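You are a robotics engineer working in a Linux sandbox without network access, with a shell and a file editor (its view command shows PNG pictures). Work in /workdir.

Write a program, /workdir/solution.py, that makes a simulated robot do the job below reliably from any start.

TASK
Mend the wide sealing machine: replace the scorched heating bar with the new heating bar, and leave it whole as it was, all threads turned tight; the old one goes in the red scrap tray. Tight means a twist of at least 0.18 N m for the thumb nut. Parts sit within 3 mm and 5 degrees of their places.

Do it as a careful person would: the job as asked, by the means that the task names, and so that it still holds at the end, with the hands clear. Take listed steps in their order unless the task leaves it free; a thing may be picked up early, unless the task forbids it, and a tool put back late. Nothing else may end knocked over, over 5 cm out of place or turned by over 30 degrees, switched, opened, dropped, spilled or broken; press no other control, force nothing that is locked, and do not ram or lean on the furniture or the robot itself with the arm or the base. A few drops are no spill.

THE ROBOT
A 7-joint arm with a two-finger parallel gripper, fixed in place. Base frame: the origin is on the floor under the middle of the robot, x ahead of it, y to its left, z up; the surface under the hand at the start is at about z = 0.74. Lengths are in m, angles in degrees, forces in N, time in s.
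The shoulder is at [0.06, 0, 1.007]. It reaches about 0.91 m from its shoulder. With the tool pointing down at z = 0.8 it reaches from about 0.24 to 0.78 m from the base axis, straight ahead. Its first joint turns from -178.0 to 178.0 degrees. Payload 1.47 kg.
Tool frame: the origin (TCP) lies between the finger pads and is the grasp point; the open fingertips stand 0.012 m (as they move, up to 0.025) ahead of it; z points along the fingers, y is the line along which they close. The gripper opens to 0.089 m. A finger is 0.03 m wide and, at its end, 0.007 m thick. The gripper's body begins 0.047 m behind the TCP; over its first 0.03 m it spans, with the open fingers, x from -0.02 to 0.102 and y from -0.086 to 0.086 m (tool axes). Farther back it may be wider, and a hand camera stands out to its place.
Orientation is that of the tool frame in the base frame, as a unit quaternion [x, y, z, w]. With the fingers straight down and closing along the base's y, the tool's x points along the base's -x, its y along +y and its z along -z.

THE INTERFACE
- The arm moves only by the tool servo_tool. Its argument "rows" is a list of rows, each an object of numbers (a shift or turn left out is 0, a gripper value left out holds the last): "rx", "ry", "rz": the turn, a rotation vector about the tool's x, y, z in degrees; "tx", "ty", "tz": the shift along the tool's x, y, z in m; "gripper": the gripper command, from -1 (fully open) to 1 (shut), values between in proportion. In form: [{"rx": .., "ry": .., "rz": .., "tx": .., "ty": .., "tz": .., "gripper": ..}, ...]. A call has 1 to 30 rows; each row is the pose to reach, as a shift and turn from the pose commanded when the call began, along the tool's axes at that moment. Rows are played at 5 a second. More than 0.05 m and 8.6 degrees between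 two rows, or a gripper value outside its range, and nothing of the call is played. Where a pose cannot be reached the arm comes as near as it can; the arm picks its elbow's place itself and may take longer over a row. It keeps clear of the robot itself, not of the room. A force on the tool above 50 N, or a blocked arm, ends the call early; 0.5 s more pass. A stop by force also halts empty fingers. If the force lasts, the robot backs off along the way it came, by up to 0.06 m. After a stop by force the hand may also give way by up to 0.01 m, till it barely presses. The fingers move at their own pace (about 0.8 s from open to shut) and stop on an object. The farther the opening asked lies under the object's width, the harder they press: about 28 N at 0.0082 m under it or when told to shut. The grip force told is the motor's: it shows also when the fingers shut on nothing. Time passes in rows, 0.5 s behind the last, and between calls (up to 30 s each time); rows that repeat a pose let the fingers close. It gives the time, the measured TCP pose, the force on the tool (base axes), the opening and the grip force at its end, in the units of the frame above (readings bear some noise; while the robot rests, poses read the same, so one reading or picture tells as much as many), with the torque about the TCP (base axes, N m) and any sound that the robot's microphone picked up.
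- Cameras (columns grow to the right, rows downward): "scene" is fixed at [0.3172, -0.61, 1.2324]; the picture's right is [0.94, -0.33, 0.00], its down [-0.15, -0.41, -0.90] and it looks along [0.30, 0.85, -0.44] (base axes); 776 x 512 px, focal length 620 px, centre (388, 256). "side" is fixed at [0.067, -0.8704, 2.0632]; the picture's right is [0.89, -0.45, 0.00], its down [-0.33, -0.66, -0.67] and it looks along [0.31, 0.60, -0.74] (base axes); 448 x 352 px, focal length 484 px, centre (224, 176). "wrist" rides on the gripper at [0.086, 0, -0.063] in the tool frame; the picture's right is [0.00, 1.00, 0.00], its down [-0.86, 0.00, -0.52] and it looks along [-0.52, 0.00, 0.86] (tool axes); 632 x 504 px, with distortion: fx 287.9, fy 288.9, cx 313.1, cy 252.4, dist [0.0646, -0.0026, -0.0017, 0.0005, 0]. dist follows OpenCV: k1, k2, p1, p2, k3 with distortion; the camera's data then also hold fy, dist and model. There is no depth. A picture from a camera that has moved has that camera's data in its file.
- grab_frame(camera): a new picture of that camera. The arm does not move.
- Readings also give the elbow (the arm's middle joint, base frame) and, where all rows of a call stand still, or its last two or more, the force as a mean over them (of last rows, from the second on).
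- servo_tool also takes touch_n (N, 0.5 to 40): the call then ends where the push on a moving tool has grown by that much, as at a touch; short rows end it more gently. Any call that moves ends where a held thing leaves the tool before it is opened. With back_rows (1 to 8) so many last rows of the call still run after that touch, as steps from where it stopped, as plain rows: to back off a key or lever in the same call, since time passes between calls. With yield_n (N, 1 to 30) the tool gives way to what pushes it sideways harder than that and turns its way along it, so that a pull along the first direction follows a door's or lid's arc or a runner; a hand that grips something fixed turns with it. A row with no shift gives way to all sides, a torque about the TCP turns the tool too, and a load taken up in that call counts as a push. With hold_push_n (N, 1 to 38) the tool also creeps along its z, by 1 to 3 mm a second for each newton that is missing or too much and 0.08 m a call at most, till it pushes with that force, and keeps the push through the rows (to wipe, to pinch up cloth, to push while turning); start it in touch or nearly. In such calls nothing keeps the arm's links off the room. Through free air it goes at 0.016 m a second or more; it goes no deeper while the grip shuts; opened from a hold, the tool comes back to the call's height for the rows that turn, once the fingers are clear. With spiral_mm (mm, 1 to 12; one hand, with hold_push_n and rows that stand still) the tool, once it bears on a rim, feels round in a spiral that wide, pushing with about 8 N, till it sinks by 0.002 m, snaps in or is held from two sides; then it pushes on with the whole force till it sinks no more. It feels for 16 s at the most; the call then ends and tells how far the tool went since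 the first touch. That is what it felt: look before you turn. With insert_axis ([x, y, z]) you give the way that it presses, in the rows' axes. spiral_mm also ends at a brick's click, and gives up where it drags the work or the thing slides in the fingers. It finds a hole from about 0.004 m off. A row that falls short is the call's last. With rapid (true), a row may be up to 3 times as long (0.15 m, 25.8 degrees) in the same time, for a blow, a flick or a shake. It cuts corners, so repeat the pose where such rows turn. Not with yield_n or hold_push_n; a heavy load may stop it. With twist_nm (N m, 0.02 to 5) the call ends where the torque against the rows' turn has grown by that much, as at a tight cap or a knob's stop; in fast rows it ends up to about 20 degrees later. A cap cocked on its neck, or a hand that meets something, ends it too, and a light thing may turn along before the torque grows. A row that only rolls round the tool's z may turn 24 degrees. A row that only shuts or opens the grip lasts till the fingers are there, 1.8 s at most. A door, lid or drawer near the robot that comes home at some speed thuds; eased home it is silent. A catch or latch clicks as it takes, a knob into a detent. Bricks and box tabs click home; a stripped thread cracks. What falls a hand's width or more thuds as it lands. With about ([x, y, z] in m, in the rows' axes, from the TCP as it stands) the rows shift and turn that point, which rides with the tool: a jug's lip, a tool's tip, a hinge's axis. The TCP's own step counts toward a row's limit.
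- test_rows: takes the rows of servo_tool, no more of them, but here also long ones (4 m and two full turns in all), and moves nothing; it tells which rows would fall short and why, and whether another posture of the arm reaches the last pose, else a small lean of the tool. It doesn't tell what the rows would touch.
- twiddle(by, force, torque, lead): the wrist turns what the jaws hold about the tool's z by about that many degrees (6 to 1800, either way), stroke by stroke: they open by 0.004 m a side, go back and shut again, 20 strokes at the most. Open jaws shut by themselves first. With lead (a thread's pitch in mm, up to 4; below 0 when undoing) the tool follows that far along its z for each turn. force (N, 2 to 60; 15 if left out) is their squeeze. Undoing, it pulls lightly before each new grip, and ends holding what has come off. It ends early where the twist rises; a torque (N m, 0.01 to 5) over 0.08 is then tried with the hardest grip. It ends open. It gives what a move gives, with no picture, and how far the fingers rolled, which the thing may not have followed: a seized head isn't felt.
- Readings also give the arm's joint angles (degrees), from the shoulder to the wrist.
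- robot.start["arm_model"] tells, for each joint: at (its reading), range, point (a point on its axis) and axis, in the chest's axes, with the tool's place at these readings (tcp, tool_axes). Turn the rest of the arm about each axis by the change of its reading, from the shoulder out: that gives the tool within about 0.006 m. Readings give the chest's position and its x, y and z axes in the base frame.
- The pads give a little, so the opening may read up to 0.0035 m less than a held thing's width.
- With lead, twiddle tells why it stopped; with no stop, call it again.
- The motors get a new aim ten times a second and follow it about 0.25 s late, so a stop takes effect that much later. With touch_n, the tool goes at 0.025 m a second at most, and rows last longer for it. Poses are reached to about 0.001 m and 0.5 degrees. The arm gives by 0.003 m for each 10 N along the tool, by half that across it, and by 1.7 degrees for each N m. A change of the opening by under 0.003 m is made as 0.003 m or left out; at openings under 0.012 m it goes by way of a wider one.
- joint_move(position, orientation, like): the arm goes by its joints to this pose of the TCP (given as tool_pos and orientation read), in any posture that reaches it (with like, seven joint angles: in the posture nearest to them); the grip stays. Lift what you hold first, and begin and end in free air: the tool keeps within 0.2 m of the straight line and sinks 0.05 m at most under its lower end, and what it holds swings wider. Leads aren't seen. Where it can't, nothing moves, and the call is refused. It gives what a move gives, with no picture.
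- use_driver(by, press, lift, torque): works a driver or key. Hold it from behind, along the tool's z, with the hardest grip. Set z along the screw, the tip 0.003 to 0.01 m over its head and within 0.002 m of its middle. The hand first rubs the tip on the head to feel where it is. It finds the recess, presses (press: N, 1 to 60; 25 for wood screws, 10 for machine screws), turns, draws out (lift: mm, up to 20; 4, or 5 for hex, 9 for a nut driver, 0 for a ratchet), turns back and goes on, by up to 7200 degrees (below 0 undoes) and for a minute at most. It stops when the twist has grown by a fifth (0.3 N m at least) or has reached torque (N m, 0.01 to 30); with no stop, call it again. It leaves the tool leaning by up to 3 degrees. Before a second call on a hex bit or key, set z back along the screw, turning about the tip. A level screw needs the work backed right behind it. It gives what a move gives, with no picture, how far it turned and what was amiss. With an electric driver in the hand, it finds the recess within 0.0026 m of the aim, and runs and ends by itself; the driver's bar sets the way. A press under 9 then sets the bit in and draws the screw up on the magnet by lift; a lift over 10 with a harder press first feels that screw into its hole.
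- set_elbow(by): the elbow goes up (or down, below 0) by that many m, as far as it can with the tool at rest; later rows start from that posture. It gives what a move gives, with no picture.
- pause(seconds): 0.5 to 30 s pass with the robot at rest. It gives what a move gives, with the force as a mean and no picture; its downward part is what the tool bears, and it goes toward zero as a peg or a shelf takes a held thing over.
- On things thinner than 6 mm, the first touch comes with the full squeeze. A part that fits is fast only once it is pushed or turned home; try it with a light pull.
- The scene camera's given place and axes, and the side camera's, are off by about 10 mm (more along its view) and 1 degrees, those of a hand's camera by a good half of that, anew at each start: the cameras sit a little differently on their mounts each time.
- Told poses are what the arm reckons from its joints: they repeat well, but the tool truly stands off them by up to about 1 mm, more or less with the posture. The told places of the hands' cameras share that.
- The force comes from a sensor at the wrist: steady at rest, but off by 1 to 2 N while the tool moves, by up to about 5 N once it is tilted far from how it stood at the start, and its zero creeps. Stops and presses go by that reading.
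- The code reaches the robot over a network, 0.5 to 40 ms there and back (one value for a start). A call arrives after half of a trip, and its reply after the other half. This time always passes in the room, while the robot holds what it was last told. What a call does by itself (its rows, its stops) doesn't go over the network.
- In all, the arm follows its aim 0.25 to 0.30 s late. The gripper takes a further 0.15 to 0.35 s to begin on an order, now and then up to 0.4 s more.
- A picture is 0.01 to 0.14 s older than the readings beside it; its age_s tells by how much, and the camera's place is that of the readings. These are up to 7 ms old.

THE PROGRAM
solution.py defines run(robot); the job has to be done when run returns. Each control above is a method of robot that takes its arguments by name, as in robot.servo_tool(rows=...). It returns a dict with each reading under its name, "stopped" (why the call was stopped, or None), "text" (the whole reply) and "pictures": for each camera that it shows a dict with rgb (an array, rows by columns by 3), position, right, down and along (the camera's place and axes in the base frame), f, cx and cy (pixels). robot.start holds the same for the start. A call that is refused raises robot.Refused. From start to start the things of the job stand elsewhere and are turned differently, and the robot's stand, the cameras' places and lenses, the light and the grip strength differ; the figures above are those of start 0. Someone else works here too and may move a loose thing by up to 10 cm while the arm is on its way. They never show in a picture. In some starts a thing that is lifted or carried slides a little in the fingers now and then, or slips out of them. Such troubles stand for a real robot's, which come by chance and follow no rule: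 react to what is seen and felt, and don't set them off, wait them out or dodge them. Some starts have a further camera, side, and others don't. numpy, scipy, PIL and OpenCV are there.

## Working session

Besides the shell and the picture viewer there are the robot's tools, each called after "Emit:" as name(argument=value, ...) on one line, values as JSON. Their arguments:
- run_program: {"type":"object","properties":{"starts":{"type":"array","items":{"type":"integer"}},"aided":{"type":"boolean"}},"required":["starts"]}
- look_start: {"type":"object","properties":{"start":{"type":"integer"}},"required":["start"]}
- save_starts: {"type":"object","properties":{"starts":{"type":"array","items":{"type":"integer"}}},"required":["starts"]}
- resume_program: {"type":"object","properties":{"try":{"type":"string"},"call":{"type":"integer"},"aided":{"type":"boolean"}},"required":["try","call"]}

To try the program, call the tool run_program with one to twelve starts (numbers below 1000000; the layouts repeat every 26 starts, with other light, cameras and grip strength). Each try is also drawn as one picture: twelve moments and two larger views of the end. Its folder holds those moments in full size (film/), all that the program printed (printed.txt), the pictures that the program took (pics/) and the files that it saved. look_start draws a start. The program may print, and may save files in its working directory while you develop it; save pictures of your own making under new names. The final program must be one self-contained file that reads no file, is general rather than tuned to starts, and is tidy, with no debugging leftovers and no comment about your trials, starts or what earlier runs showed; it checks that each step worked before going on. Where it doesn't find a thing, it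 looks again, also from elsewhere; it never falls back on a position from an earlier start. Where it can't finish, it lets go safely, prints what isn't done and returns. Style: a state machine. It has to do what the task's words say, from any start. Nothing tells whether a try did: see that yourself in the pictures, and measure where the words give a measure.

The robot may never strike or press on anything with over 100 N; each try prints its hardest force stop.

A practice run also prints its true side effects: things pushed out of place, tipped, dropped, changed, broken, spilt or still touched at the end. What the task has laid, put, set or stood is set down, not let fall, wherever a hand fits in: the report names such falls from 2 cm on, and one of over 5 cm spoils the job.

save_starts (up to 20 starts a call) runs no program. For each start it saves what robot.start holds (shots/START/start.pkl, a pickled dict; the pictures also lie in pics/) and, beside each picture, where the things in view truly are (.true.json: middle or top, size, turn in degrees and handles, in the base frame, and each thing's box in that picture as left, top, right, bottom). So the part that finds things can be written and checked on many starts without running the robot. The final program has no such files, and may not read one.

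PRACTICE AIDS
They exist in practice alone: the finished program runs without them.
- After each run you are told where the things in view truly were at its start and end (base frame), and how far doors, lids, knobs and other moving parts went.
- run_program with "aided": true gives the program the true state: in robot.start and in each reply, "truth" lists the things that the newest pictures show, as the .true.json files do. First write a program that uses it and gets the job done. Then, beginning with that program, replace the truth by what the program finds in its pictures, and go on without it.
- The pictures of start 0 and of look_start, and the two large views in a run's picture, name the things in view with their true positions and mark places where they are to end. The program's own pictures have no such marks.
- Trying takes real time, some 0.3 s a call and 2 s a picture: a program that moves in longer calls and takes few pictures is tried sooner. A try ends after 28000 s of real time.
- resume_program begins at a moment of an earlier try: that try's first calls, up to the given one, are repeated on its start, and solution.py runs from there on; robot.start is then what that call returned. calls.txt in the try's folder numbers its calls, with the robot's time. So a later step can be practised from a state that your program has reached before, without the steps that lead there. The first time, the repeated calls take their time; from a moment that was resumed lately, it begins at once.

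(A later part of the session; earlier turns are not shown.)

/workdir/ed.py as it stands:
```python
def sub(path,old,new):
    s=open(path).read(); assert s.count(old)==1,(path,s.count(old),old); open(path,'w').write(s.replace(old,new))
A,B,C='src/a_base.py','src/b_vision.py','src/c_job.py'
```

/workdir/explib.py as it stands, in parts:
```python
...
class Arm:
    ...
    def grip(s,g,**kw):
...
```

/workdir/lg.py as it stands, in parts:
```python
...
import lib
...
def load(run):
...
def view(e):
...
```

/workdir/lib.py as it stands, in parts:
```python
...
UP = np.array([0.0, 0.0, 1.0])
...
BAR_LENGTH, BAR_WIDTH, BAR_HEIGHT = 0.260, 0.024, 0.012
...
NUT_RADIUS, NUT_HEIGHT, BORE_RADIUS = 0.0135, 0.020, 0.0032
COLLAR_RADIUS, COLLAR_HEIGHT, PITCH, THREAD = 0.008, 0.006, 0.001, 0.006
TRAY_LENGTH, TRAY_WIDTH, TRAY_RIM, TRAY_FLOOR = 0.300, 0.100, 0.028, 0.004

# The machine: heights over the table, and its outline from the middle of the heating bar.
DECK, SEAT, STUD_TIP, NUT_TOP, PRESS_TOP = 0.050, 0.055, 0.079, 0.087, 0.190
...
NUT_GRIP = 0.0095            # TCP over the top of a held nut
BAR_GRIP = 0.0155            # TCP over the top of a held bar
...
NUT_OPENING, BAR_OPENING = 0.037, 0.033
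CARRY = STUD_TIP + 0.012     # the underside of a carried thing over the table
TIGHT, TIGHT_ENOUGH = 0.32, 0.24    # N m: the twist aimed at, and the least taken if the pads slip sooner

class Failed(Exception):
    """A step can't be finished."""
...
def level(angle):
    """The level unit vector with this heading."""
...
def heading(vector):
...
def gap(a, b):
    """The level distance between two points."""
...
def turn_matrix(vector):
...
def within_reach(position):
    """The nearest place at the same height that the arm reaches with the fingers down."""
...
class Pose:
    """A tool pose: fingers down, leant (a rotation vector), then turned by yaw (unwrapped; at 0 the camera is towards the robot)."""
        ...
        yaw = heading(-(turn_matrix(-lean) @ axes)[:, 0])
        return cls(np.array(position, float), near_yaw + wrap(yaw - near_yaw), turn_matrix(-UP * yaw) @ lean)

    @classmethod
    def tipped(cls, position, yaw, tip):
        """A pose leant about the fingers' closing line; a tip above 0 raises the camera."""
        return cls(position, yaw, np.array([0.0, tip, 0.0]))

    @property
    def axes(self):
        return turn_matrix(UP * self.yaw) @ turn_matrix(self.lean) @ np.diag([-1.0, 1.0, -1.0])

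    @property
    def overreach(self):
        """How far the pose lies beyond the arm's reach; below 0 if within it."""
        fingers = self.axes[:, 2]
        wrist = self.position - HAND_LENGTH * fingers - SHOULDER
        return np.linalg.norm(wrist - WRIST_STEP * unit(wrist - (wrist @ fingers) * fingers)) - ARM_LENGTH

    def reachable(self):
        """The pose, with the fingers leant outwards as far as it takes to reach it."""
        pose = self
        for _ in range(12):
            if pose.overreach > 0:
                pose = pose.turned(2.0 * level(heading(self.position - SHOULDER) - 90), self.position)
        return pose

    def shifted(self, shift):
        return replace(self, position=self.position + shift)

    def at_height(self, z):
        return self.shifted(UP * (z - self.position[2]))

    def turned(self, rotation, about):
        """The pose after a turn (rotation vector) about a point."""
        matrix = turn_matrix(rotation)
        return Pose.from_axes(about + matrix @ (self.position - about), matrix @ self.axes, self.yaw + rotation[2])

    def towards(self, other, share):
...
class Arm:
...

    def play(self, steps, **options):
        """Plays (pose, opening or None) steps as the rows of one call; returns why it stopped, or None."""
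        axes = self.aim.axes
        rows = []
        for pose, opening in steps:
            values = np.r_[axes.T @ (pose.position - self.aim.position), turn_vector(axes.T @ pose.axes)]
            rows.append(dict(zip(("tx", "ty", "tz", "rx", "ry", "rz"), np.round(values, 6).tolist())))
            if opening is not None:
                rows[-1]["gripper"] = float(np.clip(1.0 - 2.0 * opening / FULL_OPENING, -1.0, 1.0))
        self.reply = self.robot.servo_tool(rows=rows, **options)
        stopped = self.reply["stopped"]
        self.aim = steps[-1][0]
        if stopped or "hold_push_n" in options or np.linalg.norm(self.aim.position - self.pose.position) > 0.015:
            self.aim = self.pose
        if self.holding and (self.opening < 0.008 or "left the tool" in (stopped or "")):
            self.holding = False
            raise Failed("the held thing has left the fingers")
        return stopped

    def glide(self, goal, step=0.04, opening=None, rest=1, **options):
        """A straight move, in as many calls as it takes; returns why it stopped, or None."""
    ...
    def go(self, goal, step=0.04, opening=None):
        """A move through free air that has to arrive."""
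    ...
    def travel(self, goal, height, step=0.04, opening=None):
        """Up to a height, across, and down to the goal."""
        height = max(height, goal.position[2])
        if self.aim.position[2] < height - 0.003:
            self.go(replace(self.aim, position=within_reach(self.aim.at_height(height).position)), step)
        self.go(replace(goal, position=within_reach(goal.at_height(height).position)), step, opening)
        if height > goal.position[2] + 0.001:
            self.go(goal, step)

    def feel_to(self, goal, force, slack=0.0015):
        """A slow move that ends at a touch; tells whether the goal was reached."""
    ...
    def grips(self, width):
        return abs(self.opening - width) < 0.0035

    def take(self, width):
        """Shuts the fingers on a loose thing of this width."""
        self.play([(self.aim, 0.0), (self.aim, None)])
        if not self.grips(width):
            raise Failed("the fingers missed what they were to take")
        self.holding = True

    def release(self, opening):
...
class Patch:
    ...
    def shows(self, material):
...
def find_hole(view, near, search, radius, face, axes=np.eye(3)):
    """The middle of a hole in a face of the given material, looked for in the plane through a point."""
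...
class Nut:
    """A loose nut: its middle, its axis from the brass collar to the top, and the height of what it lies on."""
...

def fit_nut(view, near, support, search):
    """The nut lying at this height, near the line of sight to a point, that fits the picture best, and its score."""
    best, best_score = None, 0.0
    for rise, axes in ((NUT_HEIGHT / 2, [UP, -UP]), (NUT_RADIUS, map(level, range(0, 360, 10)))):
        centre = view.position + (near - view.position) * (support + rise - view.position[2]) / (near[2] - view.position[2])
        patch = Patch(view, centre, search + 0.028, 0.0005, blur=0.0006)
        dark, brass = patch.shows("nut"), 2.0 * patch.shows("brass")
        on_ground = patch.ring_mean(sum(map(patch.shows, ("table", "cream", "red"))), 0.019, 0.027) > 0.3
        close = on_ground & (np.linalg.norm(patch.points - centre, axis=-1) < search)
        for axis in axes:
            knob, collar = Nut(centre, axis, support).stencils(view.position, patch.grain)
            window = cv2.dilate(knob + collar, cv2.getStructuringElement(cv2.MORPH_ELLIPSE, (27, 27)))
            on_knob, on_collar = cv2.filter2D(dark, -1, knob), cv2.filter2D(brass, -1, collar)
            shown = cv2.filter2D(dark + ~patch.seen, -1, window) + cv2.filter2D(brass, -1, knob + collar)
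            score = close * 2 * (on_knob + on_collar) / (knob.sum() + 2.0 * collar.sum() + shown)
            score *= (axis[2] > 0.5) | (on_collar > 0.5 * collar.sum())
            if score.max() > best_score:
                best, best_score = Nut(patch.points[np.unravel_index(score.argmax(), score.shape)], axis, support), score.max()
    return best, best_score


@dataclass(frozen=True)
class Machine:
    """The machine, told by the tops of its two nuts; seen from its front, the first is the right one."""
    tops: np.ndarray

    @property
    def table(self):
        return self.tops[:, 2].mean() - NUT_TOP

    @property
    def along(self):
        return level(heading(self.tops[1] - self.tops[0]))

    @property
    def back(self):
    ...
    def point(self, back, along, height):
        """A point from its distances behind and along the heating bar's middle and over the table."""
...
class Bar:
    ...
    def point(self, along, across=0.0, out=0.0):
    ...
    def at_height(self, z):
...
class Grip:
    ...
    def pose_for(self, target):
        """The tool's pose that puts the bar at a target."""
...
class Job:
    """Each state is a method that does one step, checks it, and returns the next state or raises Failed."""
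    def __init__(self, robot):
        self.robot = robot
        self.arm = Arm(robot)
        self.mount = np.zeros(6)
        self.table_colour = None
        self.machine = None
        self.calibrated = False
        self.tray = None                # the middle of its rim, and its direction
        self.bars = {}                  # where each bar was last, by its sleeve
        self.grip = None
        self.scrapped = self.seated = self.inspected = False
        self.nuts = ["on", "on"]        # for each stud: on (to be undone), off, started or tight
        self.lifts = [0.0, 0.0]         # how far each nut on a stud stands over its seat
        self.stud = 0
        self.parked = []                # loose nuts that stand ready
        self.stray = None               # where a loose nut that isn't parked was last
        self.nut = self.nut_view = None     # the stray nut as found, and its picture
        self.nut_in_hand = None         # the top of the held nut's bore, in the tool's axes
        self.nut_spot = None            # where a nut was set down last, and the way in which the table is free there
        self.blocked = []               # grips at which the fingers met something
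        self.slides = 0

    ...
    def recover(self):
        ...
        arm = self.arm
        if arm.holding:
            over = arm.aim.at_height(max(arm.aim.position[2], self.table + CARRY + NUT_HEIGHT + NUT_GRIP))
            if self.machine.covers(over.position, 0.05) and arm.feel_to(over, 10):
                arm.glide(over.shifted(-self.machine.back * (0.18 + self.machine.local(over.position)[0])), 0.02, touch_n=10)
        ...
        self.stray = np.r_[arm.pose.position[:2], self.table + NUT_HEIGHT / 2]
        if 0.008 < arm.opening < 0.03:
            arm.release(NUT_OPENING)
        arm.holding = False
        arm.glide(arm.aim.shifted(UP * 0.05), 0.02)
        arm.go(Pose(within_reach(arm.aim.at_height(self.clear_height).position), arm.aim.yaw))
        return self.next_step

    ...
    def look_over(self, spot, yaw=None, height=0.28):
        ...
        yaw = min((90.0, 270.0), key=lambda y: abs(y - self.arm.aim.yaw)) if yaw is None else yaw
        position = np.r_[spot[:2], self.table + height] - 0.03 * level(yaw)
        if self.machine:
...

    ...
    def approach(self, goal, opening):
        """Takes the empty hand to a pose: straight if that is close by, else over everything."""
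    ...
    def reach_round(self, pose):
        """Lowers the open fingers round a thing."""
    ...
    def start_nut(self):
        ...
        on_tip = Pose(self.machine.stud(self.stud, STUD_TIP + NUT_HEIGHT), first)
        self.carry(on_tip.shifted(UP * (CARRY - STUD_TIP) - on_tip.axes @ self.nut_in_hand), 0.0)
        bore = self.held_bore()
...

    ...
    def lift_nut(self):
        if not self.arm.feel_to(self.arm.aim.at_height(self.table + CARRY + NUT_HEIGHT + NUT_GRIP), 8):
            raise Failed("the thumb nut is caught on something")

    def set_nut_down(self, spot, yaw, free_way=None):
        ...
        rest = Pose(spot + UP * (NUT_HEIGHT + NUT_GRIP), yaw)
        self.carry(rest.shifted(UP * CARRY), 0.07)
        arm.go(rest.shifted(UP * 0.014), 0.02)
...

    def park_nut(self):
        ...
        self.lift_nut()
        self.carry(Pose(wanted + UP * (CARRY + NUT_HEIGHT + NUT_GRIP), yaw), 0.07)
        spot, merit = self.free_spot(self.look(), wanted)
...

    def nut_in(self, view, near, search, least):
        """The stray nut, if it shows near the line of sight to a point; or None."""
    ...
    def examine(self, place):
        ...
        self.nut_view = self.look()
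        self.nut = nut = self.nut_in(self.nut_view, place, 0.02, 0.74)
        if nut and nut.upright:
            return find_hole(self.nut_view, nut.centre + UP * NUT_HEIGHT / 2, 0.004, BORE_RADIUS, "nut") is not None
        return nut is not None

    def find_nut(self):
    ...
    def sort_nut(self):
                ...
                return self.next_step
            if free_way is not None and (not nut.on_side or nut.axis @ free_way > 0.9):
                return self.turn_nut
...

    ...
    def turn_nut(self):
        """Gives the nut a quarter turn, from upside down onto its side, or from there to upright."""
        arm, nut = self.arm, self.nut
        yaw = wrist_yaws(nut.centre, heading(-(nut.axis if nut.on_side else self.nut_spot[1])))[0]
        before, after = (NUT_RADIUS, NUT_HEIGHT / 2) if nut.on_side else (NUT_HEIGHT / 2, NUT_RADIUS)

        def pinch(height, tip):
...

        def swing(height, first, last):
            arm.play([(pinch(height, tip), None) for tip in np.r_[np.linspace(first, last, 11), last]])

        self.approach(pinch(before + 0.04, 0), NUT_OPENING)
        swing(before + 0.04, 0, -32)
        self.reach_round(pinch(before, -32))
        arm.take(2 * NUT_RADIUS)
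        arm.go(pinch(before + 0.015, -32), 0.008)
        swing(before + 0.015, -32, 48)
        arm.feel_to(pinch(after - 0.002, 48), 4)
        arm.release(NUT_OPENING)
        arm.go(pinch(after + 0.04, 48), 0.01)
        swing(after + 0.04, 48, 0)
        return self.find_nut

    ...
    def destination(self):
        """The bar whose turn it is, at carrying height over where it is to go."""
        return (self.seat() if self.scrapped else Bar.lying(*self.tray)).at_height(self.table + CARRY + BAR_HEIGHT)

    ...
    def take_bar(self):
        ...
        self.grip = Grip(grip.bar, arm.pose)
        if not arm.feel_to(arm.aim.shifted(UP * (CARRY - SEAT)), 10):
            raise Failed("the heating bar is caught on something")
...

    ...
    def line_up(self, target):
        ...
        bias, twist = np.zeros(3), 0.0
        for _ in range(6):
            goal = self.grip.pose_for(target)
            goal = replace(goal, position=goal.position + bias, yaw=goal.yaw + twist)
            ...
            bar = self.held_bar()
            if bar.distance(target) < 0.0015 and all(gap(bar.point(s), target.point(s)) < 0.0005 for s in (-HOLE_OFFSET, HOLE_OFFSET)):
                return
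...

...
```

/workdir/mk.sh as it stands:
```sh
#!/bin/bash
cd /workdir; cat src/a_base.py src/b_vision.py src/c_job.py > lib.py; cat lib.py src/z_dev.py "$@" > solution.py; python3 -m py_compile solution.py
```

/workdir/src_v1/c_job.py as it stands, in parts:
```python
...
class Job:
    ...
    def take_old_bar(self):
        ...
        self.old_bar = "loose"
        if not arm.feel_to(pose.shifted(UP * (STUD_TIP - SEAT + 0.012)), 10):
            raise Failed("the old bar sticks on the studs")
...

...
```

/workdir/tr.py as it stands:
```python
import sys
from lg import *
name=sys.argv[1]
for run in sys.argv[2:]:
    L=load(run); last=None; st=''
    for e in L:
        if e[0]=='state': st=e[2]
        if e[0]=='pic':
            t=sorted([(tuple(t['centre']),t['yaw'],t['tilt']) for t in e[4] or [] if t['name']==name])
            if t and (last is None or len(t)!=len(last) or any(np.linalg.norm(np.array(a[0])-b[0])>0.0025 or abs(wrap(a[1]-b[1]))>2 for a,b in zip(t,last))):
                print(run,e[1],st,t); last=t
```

```bash
cd /workdir; python3 - <<'E'
from ed import *
# --- base
sub(A,'''COLLAR_RADIUS, COLLAR_HEIGHT, PITCH, THREAD = 0.008, 0.006, 0.001, 0.006
''','''COLLAR_RADIUS, COLLAR_HEIGHT, PITCH, THREAD = 0.008, 0.006, 0.001, 0.006
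NUT_LEAN = 46.0    # the tilt of a nut that rests on the rims of its collar and its knob
''')
sub(A,'''CARRY = STUD_TIP + 0.012     # the underside of a carried thing over the table
''','''NUT_CARRY = STUD_TIP + 0.012    # the underside of a carried nut over the table
BAR_CARRY = STUD_TIP + 0.035    # that of a carried bar, with room for it to droop
''')
sub(A,'''    def at_height(self, z):
        return self.shifted(UP * (z - self.position[2]))

    def turned(''','''    def at_height(self, z):
        return self.shifted(UP * (z - self.position[2]))

    def raised(self, z):
        """The nearest pose at this height that the arm reaches."""
        return replace(self, position=within_reach(self.at_height(z).position)).reachable()

    def turned(''')
sub(A,'''            self.go(replace(self.aim, position=within_reach(self.aim.at_height(height).position)), step)
        self.go(replace(goal, position=within_reach(goal.at_height(height).position)), step, opening)
''','''            self.go(self.aim.raised(height), step)
        self.go(goal.raised(height), step, opening)
''')
sub(A,'''        axes = self.aim.axes
        rows = []
''','''        axes, width, rows = self.aim.axes, self.opening, []
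''')
sub(A,'''            raise Failed("the held thing has left the fingers")
''','''            raise Failed("the held thing has left the fingers")
        if self.holding and self.opening > width + 0.003:
            raise Failed("the held thing has been prised askew in the fingers")
''')
sub(A,'''        return abs(self.opening - width) < 0.0035
''','''        return -0.0035 < self.opening - width < 0.0015
''')
sub(A,'''            raise Failed("the fingers missed what they were to take")''','''            raise Failed("the fingers have no good hold on what they were to take")''')
# --- vision
sub(B,'''    @property
    def upright(self):
        return self.axis[2] > 0.5

    @property
    def on_side(self):
        return abs(self.axis[2]) < 0.5
''','''    @property
    def tilt(self):
        return np.degrees(np.arccos(self.axis[2]))

    @property
    def upright(self):
        return self.tilt < 20

    @property
    def on_side(self):
        """Whether it lies on its knob's side, or leans on its rims."""
        return 20 <= self.tilt < 135
''')
sub(B,'''def fit_nut(view, near, support, search):''','''def leaning_axis(angle):
    return turn_matrix(level(angle + 90) * NUT_LEAN) @ UP


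def fit_nut(view, near, support, search):''')
sub(B,'''    for rise, axes in ((NUT_HEIGHT / 2, [UP, -UP]), (NUT_RADIUS, map(level, range(0, 360, 10)))):
''','''    for rise, axes in ((NUT_HEIGHT / 2, [UP, -UP]), (NUT_RADIUS, map(level, range(0, 360, 10))),
                       (LEANING_RISE, map(leaning_axis, range(0, 360, 30)))):
''')
sub(A,'''NUT_LEAN = 46.0    # the tilt of a nut that rests on the rims of its collar and its knob
''','''NUT_LEAN, LEANING_RISE = 46.0, 0.0125    # a nut that rests on the rims of collar and knob: its tilt, its middle's height
''')
sub(B,'''    return best, best_score


@dataclass(frozen=True)
class Machine:''','''    return best, best_score


def told_by_bore(view, nut):
    """A nut that shows its top, seen from above: its bore tells whether it stands or leans. None if no bore shows."""
    knob = nut.centre + nut.axis * COLLAR_HEIGHT / 2
    bore = find_hole(view, np.r_[knob[:2], nut.support + NUT_HEIGHT], 0.009, BORE_RADIUS, "nut")
    if bore is None:
        return None
    if gap(bore, knob) < 0.0025:
        return Nut(bore - UP * NUT_HEIGHT / 2, UP, nut.support)
    axis = leaning_axis(heading(bore - knob))
    return Nut(np.r_[(knob - axis * COLLAR_HEIGHT / 2)[:2], nut.support + LEANING_RISE], axis, nut.support)


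@dataclass(frozen=True)
class Machine:''')
# --- job
sub(C,'''            over = arm.aim.at_height(max(arm.aim.position[2], self.table + CARRY + NUT_HEIGHT + NUT_GRIP))
''','''            over = arm.aim.at_height(max(arm.aim.position[2], self.table + BAR_CARRY + BAR_HEIGHT + BAR_GRIP))
''')
sub(C,'''        if 0.008 < arm.opening < 0.03:
            arm.release(NUT_OPENING)
        arm.holding = False
        arm.glide(arm.aim.shifted(UP * 0.05), 0.02)
        arm.go(Pose(within_reach(arm.aim.at_height(self.clear_height).position), arm.aim.yaw))
''','''        arm.release(max(NUT_OPENING, arm.opening + 0.008 * arm.squeezing))
        arm.glide(arm.aim.shifted(UP * 0.05), 0.02)
        arm.glide(Pose(arm.aim.position, arm.aim.yaw).raised(self.clear_height))
''')
sub(A,'''    def play(self, steps, **options):''','''    @property
    def squeezing(self):
        return self.reply["finger_force"] > 3.0

    def play(self, steps, **options):''')
sub(C,'''        position = np.r_[spot[:2], self.table + height] - 0.03 * level(yaw)''','''        position = np.r_[spot[:2], self.table + height] - 0.03 * level(yaw)''')
sub(C,'''        self.machine = None
        for spot in ((0.55''','''        self.machine, self.mount = None, np.zeros(6)
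        for spot in ((0.55''')
sub(C,'UP * (CARRY - STUD_TIP)','UP * (NUT_CARRY - STUD_TIP)')
sub(C,'self.arm.aim.at_height(self.table + CARRY + NUT_HEIGHT + NUT_GRIP)','self.arm.aim.at_height(self.table + NUT_CARRY + NUT_HEIGHT + NUT_GRIP)')
sub(C,'rest.shifted(UP * CARRY)','rest.shifted(UP * NUT_CARRY)')
sub(C,'UP * (CARRY + NUT_HEIGHT + NUT_GRIP)','UP * (NUT_CARRY + NUT_HEIGHT + NUT_GRIP)')
sub(C,'at_height(self.table + CARRY + BAR_HEIGHT)','at_height(self.table + BAR_CARRY + BAR_HEIGHT)')
sub(C,'UP * (CARRY - SEAT)','UP * (STUD_TIP - SEAT + 0.012)')
sub(C,'''        self.nut = nut = self.nut_in(self.nut_view, place, 0.02, 0.74)
        if nut and nut.upright:
            return find_hole(self.nut_view, nut.centre + UP * NUT_HEIGHT / 2, 0.004, BORE_RADIUS, "nut") is not None
        return nut is not None
''','''        self.nut = self.nut_in(self.nut_view, place, 0.02, 0.74)
        if self.nut and self.nut.tilt < 60:
            self.nut = told_by_bore(self.nut_view, self.nut)
        return self.nut is not None
''')
sub(C,'nut.axis @ free_way > 0.9','level(heading(nut.axis)) @ free_way > 0.9')
sub(C,'''        """Gives the nut a quarter turn, from upside down onto its side, or from there to upright."""''','''        """Turns the nut from upside down onto its side, or from there to upright."""''')
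sub(C,'''        before, after = (NUT_RADIUS, NUT_HEIGHT / 2) if nut.on_side else (NUT_HEIGHT / 2, NUT_RADIUS)
''','''        before, after = nut.centre[2] - self.table, NUT_HEIGHT / 2 if nut.on_side else NUT_RADIUS
        first = -min(0.4 * nut.tilt, 32.0)
        last = first + min(nut.tilt, 80.0)
''')
sub(C,'''        def swing(height, first, last):
            arm.play([(pinch(height, tip), None) for tip in np.r_[np.linspace(first, last, 11), last]])

        self.approach(pinch(before + 0.04, 0), NUT_OPENING)
        swing(before + 0.04, 0, -32)
        self.reach_round(pinch(before, -32))
        arm.take(2 * NUT_RADIUS)
        arm.go(pinch(before + 0.015, -32), 0.008)
        swing(before + 0.015, -32, 48)
        arm.feel_to(pinch(after - 0.002, 48), 4)
        arm.release(NUT_OPENING)
        arm.go(pinch(after + 0.04, 48), 0.01)
        swing(after + 0.04, 48, 0)
''','''        def swing(height, start, end):
            arm.play([(pinch(height, tip), None) for tip in np.r_[np.linspace(start, end, 11), end]])

        self.approach(pinch(before + 0.04, 0), NUT_OPENING)
        swing(before + 0.04, 0, first)
        self.reach_round(pinch(before, first))
        arm.take(2 * NUT_RADIUS)
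        arm.go(pinch(before + 0.015, first), 0.008)
        swing(before + 0.015, first, last)
        arm.feel_to(pinch(after - 0.002, last), 4)
        arm.release(NUT_OPENING)
        arm.go(pinch(after + 0.04, last), 0.01)
        swing(after + 0.04, last, 0)
''')
sub(C,'''        for _ in range(6):
            goal = self.grip.pose_for(target)''','''        for tolerance in np.linspace(0.0005, 0.001, 6):
            goal = self.grip.pose_for(target)''')
sub(C,'target.point(s)) < 0.0005 for s','target.point(s)) < tolerance for s')
E
./mk.sh; grep -n "CARRY" lib.py | cut -c1-150
cat > nt.py <<'E'
import sys,glob,time
from lg import *
for run in sorted(glob.glob(sys.argv[1])):
    L=load(run.split('/')[1]); st=None
    for e in L:
        if e[0]=='state': st=e[3]
        if e[0]=='pic' and 'examine' in e[3][:4] and e[4]:
            v=view(e); job=Job.__new__(Job); job.machine=Machine(e[7]); job.parked=[]; job.nuts=['off','off']
            tr=min([t for t in e[4] if t['name']=='thumb nut'],key=lambda t:gap(t['centre'],v.position),default=None)
            if tr is None or gap(tr['centre'],v.position)>0.05: continue
            t0=time.time(); n=job.nut_in(v,np.array(tr['centre'])+[0.005,0.004,0],0.02,0.74); t0=time.time()-t0
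            m=told_by_bore(v,n) if n and n.tilt<60 else n
            if m is None or len(sys.argv)>2 or abs(m.tilt-tr['tilt'])>5 or m.tilt>5:
                print(run[5:],e[1],tr['centre'],tr['tilt'],'|',n and (round(n.tilt),round(heading(n.axis))),m and (round(m.tilt),round(heading(m.axis)),((m.centre-tr['centre'])*1000).round(1)),round(t0,1))
            else: print('.',round(n.tilt),round(gap(m.centre,n.centre+n.axis*0.003)*1000,1),end=' ')
E
python3 nt.py 'runs/01[57]_*'
```

```text
47:NUT_CARRY = STUD_TIP + 0.012    # the underside of a carried nut over the table
48:BAR_CARRY = STUD_TIP + 0.035    # that of a carried bar, with room for it to droop
807:            over = arm.aim.at_height(max(arm.aim.position[2], self.table + BAR_CARRY + BAR_HEIGHT + BAR_GRIP))
1077:        self.carry(on_tip.shifted(UP * (NUT_CARRY - STUD_TIP) - on_tip.axes @ self.nut_in_hand), 0.0)
1145:        if not self.arm.feel_to(self.arm.aim.at_height(self.table + NUT_CARRY + NUT_HEIGHT + NUT_GRIP), 8):
1152:        self.carry(rest.shifted(UP * NUT_CARRY), 0.07)
1163:        self.carry(Pose(wanted + UP * (NUT_CARRY + NUT_HEIGHT + NUT_GRIP), yaw), 0.07)
1318:        return (self.seat() if self.scrapped else Bar.lying(*self.tray)).at_height(self.table + BAR_CARRY + BAR_HEIGHT)Traceback (most recent call last):
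  File "/workdir/nt.py", line 2, in <module>
    from lg import *
  File "/workdir/lg.py", line 2, in <module>
    import lib
  File "/workdir/lib.py", line 13, in <module>
    from scipy.ndimage import gaussian_filter1d
    from ._support_alternative_backends import *
    from scipy._lib._array_api import (
        is_cupy, is_jax, scipy_namespace_for, SCIPY_ARRAY_API
    )
    from scipy._lib.array_api_compat import (
    ...<11 lines>...
    )
    from numpy import *  # noqa: F403  # pyright: ignore[reportWildcardImportFromLibrary]
    ^^^^^^^^^^^^^^^^^^^
  File "<frozen importlib._bootstrap>", line 1418, in _handle_fromlist
  File "<frozen importlib._bootstrap>", line 1420, in _handle_fromlist
    import numpy.testing as testing
    from ._private import extbuild
    import pathlib
    from ._local import *
    import ntpath
  File "<frozen importlib._bootstrap>", line 1360, in _find_and_load
  File "<frozen importlib._bootstrap>", line 1331, in _find_and_load_unlocked
  File "<frozen importlib._bootstrap>", line 935, in _load_unlocked
  File "<frozen importlib._bootstrap>", line 1176, in exec_module
  File "<frozen ntpath>", line 172, in <module>
  File "/workdir/nt.py", line 4, in <module>
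    L=load(run.split('/')[1]); st=None
      ^^^^
NameError: name 'load' is not defined. Did you mean: 'float'?
```

```bash
cd /workdir; mv nt.py t_nut.py; rm -f __pycache__/nt.*; python3 t_nut.py 'runs/01[57]_*'
```

```text
. 0 0.5 . 0 0.2 . 0 0.2 . 46 0.7 . 46 0.4 . 46 0.6 . 0 0.2 . 0 0.6 . 0 0.1 . 0 0.2 . 0 0.3 . 46 0.2 . 0 0.4 . 0 0.5 . 0 0.3 . 0 0.5 . 0 0.4 . 0 0.6 . 0 0.4 . 0 0.2 . 0 0.4 . 0 0.4 . 0 0.3 . 0 0.8 . 0 0.3 . 0 0.6 . 0 0.2 . 0 0.2 . 0 0.4 . 0 0.5 . 0 0.2 . 0 0.5 017_start9 147 [0.529, 0.264, 0.75] 180 | (180, -180) (180, -180, array([ 0. ,  0.5, -0.3])) 2.9
017_start9 166 [0.47, 0.08, 0.75] 180 | (180, -180) (180, -180, array([ 0.5, -0. , -0.3])) 2.9
017_start9 180 [0.476, 0.077, 0.753] 90 | (90, 90) (90, 90, array([1. , 1. , 0.2])) 2.9
. 0 0.2 . 0 0.3 . 0 0.3 017_start9 397 [0.502, 0.09, 0.752] 44 | (0, 0) (46, -66, array([1.1, 1.3, 0.2])) 3.0
017_start9 416 [0.468, 0.149, 0.752] 45 | (0, 0) (46, 27, array([0.6, 1.8, 0.2])) 2.8
017_start9 427 [0.472, 0.149, 0.752] 45 | (0, 0) (46, 24, array([1.1, 1.4, 0.2])) 2.8
017_start9 446 [0.471, 0.148, 0.752] 45 | (0, 0) (46, 131, array([0.5, 0.7, 0.2])) 2.8
017_start9 462 [0.331, 0.23, 0.75] 180 | (180, -180) (180, -180, array([ 0. ,  1. , -0.3])) 2.8
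017_start9 480 [0.471, 0.081, 0.75] 180 | (180, -180) (180, -180, array([-1. ,  0.5, -0.3])) 2.9
017_start9 494 [0.467, 0.084, 0.754] 90 | (90, -90) (90, -90, array([-0.5, -0.4, -0.8])) 2.8
. 0 0.6 
```

```bash
cd /workdir; python3 - <<'E'
from ed import *
sub(B,'''def leaning_axis(angle):
    return turn_matrix(level(angle + 90) * NUT_LEAN) @ UP


''','')
sub(B,'''    for rise, axes in ((NUT_HEIGHT / 2, [UP, -UP]), (NUT_RADIUS, map(level, range(0, 360, 10))),
                       (LEANING_RISE, map(leaning_axis, range(0, 360, 30)))):
''','''    for rise, axes in ((NUT_HEIGHT / 2, [UP, -UP]), (NUT_RADIUS, map(level, range(0, 360, 10)))):
''')
sub(B,'''    """A nut that shows its top, seen from above: its bore tells whether it stands or leans. None if no bore shows."""
    knob = nut.centre + nut.axis * COLLAR_HEIGHT / 2
    bore = find_hole(view, np.r_[knob[:2], nut.support + NUT_HEIGHT], 0.009, BORE_RADIUS, "nut")
    if bore is None:
        return None
    if gap(bore, knob) < 0.0025:
        return Nut(bore - UP * NUT_HEIGHT / 2, UP, nut.support)
    axis = leaning_axis(heading(bore - knob))
    return Nut(np.r_[(knob - axis * COLLAR_HEIGHT / 2)[:2], nut.support + LEANING_RISE], axis, nut.support)
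''','''    """A nut that seems upright from above may also lean; its bore tells which. None if no bore shows."""
    bore = find_hole(view, nut.centre + UP * NUT_HEIGHT / 2, 0.009, BORE_RADIUS, "nut")
    if bore is None or gap(bore, nut.centre) < 0.0025:
        return None if bore is None else nut
    axis = turn_matrix(level(heading(bore - nut.centre) + 90) * NUT_LEAN) @ UP
    return Nut(np.r_[(nut.centre - axis * COLLAR_HEIGHT / 2)[:2], nut.support + LEANING_RISE], axis, nut.support)
''')
sub(C,'if self.nut and self.nut.tilt < 60:','if self.nut and self.nut.upright:')
E
./mk.sh; python3 t_nut.py 'runs/017_start9'; python3 rs.py 017_start9:389:find_nut 017_start9:228:seat_new_bar; grep -n "^ *22[6-9]\|^ *38[7-9]" runs/017_start9/calls.txt | cut -c1-150
```

```text
. 0 0.0 017_start9 147 [0.529, 0.264, 0.75] 180 | (180, -180) (180, -180, array([ 0. ,  0.5, -0.3])) 2.1
017_start9 166 [0.47, 0.08, 0.75] 180 | (180, -180) (180, -180, array([ 0.5, -0. , -0.3])) 2.0
017_start9 180 [0.476, 0.077, 0.753] 90 | (90, 90) (90, 90, array([1. , 1. , 0.2])) 2.1
. 0 0.0 . 0 0.0 . 0 0.0 017_start9 397 [0.502, 0.09, 0.752] 44 | (0, 0) (46, -66, array([1.1, 1.3, 0.2])) 2.2
017_start9 416 [0.468, 0.149, 0.752] 45 | (0, 0) (46, 27, array([0.6, 1.8, 0.2])) 2.2
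017_start9 427 [0.472, 0.149, 0.752] 45 | (0, 0) (46, 24, array([1.1, 1.4, 0.2])) 2.2
017_start9 446 [0.471, 0.148, 0.752] 45 | (0, 0) (46, 131, array([0.5, 0.7, 0.2])) 2.2
017_start9 462 [0.331, 0.23, 0.75] 180 | (180, -180) (180, -180, array([ 0. ,  1. , -0.3])) 2.2
017_start9 480 [0.471, 0.081, 0.75] 180 | (180, -180) (180, -180, array([-1. ,  0.5, -0.3])) 2.2
017_start9 494 [0.467, 0.084, 0.754] 90 | (90, -90) (90, -90, array([-0.5, -0.4, -0.8])) 2.2
. 0 0.0 017_start9 389 find_nut (765.0, (0.517, 0.123, 0.98))
017_start9 228 seat_new_bar (474.3, (0.591, -0.149, 0.808))
226:226 469.7 s servo_tool
227:227 471.5 s servo_tool
228:228 474.3 s servo_tool
229:229 474.3 s grab_frame
387:387 762.4 s servo_tool
388:388 763.8 s servo_tool
389:389 765.0 s servo_tool
```

Emit:
resume_program(try="017_start9", call=389, aided=true)

```text
start 9: the program ran to its end; ended at 985 s after 104 calls; force stops 0; side effects: none; picture: runs/018_start9/film.png
truly, at the start (base frame, m): new heating bar middle [0.651, -0.202, 0.751], turned -41.0 degrees; thumb nut middle [0.58, 0.198, 0.817], turned -90.0 degrees; thumb nut middle [0.58, -0.038, 0.817], turned -90.0 degrees; scorched heating bar middle [0.58, 0.08, 0.801], turned -90.0 degrees; scrap tray top [0.64, 0.35, 0.744], turned -90.0 degrees
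truly, at the end (base frame, m): new heating bar middle [0.58, 0.08, 0.801], turned -90.0 degrees; thumb nut middle [0.58, 0.198, 0.817], turned -26.0 degrees; thumb nut middle [0.58, -0.038, 0.817], turned -138.0 degrees; scorched heating bar middle [0.641, 0.351, 0.75], turned -1.0 degrees; scrap tray top [0.64, 0.35, 0.744], turned -90.0 degrees; press bar middle [0.699, 0.08, 0.908], turned to 100.0 degrees (shut 0.0, open 100.0); leaflet middle [0.916, 0.029, 0.873], turned -89.0 degrees; red scrap tray middle [0.64, 0.35, 0.754], turned -90.0 degrees; bar rest middle [0.63, -0.195, 0.746], turned 0.0 degrees
truly, parts that move: press bar turns from 0 (shut) to 100 (open) degrees: 100 at the start, 100 to 100 on the way, 100 at the end
Thumb nut 2 is tight at 0.36 N m.
Done: the old bar is in the scrap tray, the new one is in its place, and both nuts are tight.
real 244 calls 493 sim 984.8
```

Emit:
resume_program(try="017_start9", call=228, aided=true)

```text
start 9: the program ran to its end; ended at 792 s after 149 calls; force stops 0; side effects: none; picture: runs/019_start9/film.png
truly, at the start (base frame, m): new heating bar middle [0.651, -0.202, 0.751], turned -41.0 degrees; thumb nut middle [0.58, 0.198, 0.817], turned -90.0 degrees; thumb nut middle [0.58, -0.038, 0.817], turned -90.0 degrees; scorched heating bar middle [0.58, 0.08, 0.801], turned -90.0 degrees; scrap tray top [0.64, 0.35, 0.744], turned -90.0 degrees
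truly, at the end (base frame, m): new heating bar middle [0.58, 0.08, 0.801], turned -90.0 degrees; thumb nut middle [0.58, 0.198, 0.817], turned -4.0 degrees; thumb nut middle [0.58, -0.038, 0.817], turned -26.0 degrees; scorched heating bar middle [0.641, 0.351, 0.75], turned -1.0 degrees; scrap tray top [0.64, 0.35, 0.744], turned -90.0 degrees; press bar middle [0.699, 0.08, 0.908], turned to 100.0 degrees (shut 0.0, open 100.0); leaflet middle [0.916, 0.029, 0.873], turned -89.0 degrees; red scrap tray middle [0.64, 0.35, 0.754], turned -90.0 degrees; bar rest middle [0.63, -0.195, 0.746], turned 0.0 degrees
truly, parts that move: press bar turns from 0 (shut) to 100 (open) degrees: 100 at the start, 100 to 100 on the way, 100 at the end
Thumb nut 1 is tight at 0.34 N m.
Thumb nut 2 is tight at 0.37 N m.
Done: the old bar is in the scrap tray, the new one is in its place, and both nuts are tight.
real 392 calls 377 sim 791.6
```

```bash
cd /workdir; cat runs/018_start9/states.txt runs/019_start9/states.txt; python3 tr.py 'thumb nut' 018_start9 | cut -c1-170; python3 mv.py 019_start9 228 256 'new heating bar' | cut -c1-150
```

```text
find_nut@389 move_nut@397 find_nut@412 turn_nut@415 find_nut@426 take_nut@429 start_nut@436 tighten_nut@445 snug_nut@477 inspect@488
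seat_new_bar@228 lower_new_bar@248 take_nut@253 start_nut@260 tighten_nut@269 snug_nut@303 take_nut@312 start_nut@319 tighten_nut@328 snug_nut@360 inspect@372
018_start9 391 find_nut [((0.502, 0.09, 0.752), -30.0, 44), ((0.58, -0.038, 0.817), -138.0, 0)]
018_start9 415 find_nut [((0.447, 0.071, 0.752), -58.0, 45), ((0.58, -0.038, 0.817), -138.0, 0)]
018_start9 429 find_nut [((0.447, 0.071, 0.75), -67.0, 0), ((0.58, -0.038, 0.817), -138.0, 0)]
018_start9 439 start_nut [((0.58, -0.038, 0.817), -138.0, 0), ((0.581, 0.198, 0.841), 12.0, 0)]
018_start9 491 inspect [((0.58, -0.038, 0.817), -138.0, 0), ((0.58, 0.198, 0.817), -26.0, 0)]
== seat_new_bar
229 pic ['held_bar', 'carry_bar'] [('new h', [0.651, -0.201, 0.786], -42.0, 0)]
230 476.5 [ 0.5913 -0.149   0.8831] 318.4 [-0.2  0.4] F [-0.4, -1.1, -1.7] T [0.24, 0.03, 0.0] 0.024  
231 478.6 [ 0.4287 -0.1483  0.883 ] 318.3 [-0.1  0.3] F [-0.5, -0.9, -1.9] T [0.23, 0.02, 0.0] 0.024  
232 482.1 [0.4289 0.1619 0.8831] 269.8 [0.1 0.6] F [-0.9, -1.0, -1.7] T [0.3, -0.15, 0.0] 0.024  
233 484.2 [0.5795 0.1607 0.8823] 269.8 [-0.2  0.6] F [-0.8, -0.8, -1.9] T [0.25, -0.1, 0.0] 0.024  
234 pic ['held_bar', 'seat_new_bar'] [('new h', [0.579, 0.082, 0.853], -90.0, 6)]
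235 486.1 [0.5768 0.1654 0.8542] 271.2 [-0.1 -5. ] F [-0.8, -1.1, -1.8] T [0.31, -0.1, 0.0] 0.024  
236 487.1 [0.5799 0.1621 0.8499] 270.1 [-0.1 -4.6] F [-0.9, -0.8, -1.9] T [0.26, -0.11, 0.01] 0.024  
237 pic ['held_bar', 'line_up'] [('new h', [0.58, 0.081, 0.828], -90.0, 0)]
238 488.4 [0.5764 0.1642 0.8545] 271.3 [-0.3 -4.9] F [-0.8, -0.9, -2.2] T [0.27, -0.1, 0.01] 0.024  
239 489.4 [0.5796 0.161  0.8504] 269.6 [-0.3 -4.5] F [-0.7, -0.6, -2.0] T [0.23, -0.09, 0.01] 0.024  
240 pic ['held_bar', 'line_up'] [('new h', [0.579, 0.08, 0.828], -90.0, 0)]
241 490.5 [0.5767 0.1643 0.8544] 271.5 [-0.1 -4.6] F [-0.9, -0.7, -2.2] T [0.25, -0.12, 0.0] 0.024  
242 491.5 [0.58   0.1619 0.8498] 270.0 [ 0.1 -4.9] F [-0.5, -0.9, -1.7] T [0.28, -0.06, 0.0] 0.024  
243 pic ['held_bar', 'line_up'] [('new h', [0.58, 0.08, 0.828], -90.0, 0)]
244 492.6 [0.5765 0.1646 0.8539] 271.5 [-0.4 -4.9] F [-0.6, -0.7, -2.1] T [0.25, -0.08, 0.0] 0.024  
245 493.6 [0.5798 0.161  0.8497] 270.1 [-0.2 -5.1] F [-0.5, -0.9, -1.4] T [0.27, -0.08, 0.01] 0.024  
246 pic ['held_bar', 'line_up'] [('new h', [0.58, 0.08, 0.828], -90.0, 0)]
247 496.0 [0.5797 0.1616 0.8406] 270.1 [-0.2 -5.1] F [-0.9, -1.0, -2.1] T [0.29, -0.13, 0.01] 0.024 {'touch_n': 10} 
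248 pic ['held_bar', 'seat_new_bar'] [('new h', [0.58, 0.08, 0.819], -90.0, 0)]
== lower_new_bar
249 498.2 [0.5805 0.1611 0.8227] 269.9 [-0.2 -5.1] F [-0.9, -0.7, -0.1] T [0.18, -0.14, 0.04] 0.024 {'touch_n': 6} stopped in row 7: the force on the 
250 499.2 [0.5795 0.1618 0.8226] 269.9 [-0.1 -5.1] F [-0.9, -1.6, 2.8] T [0.42, -0.13, 0.01] 0.024 {'touch_n': 6} 
251 501.4 [0.5794 0.1619 0.8226] 269.9 [-0.2 -5.1] F [-0.5, -1.0, -0.4] T [0.14, -0.08, 0.01] 0.0336  
252 502.8 [0.5789 0.1617 0.8706] 270.1 [-0.2 -5.1] F [-0.7, -0.6, -0.3] T [0.08, -0.09, 0.0] 0.0336  
253 pic ['lower_new_bar', 'g'] [('new h', [0.58, 0.08, 0.801], -90.0, 0)]
== take_nut
254 504.3 [0.5791 0.1611 0.9798] 270.1 [-0. -5.] F [-0.6, -0.9, -0.5] T [0.12, -0.09, 0.0] 0.0336  
255 509.9 [0.4695 0.0097 0.9796] 89.8 [ 0.  -0.2] F [-1.1, -0.9, -0.4] T [0.13, -0.14, 0.0] 0.0365  
256 511.7 [0.47   0.0096 0.799 ] 89.8 [ 0.1 -0.1] F [-0.9, -1.0, -0.3] T [0.16, -0.13, 0.0] 0.0365  
```

```bash
cd /workdir; ./mk.sh; rm -rf src_v3; cp -r src src_v3
```

```text
(no output)
```

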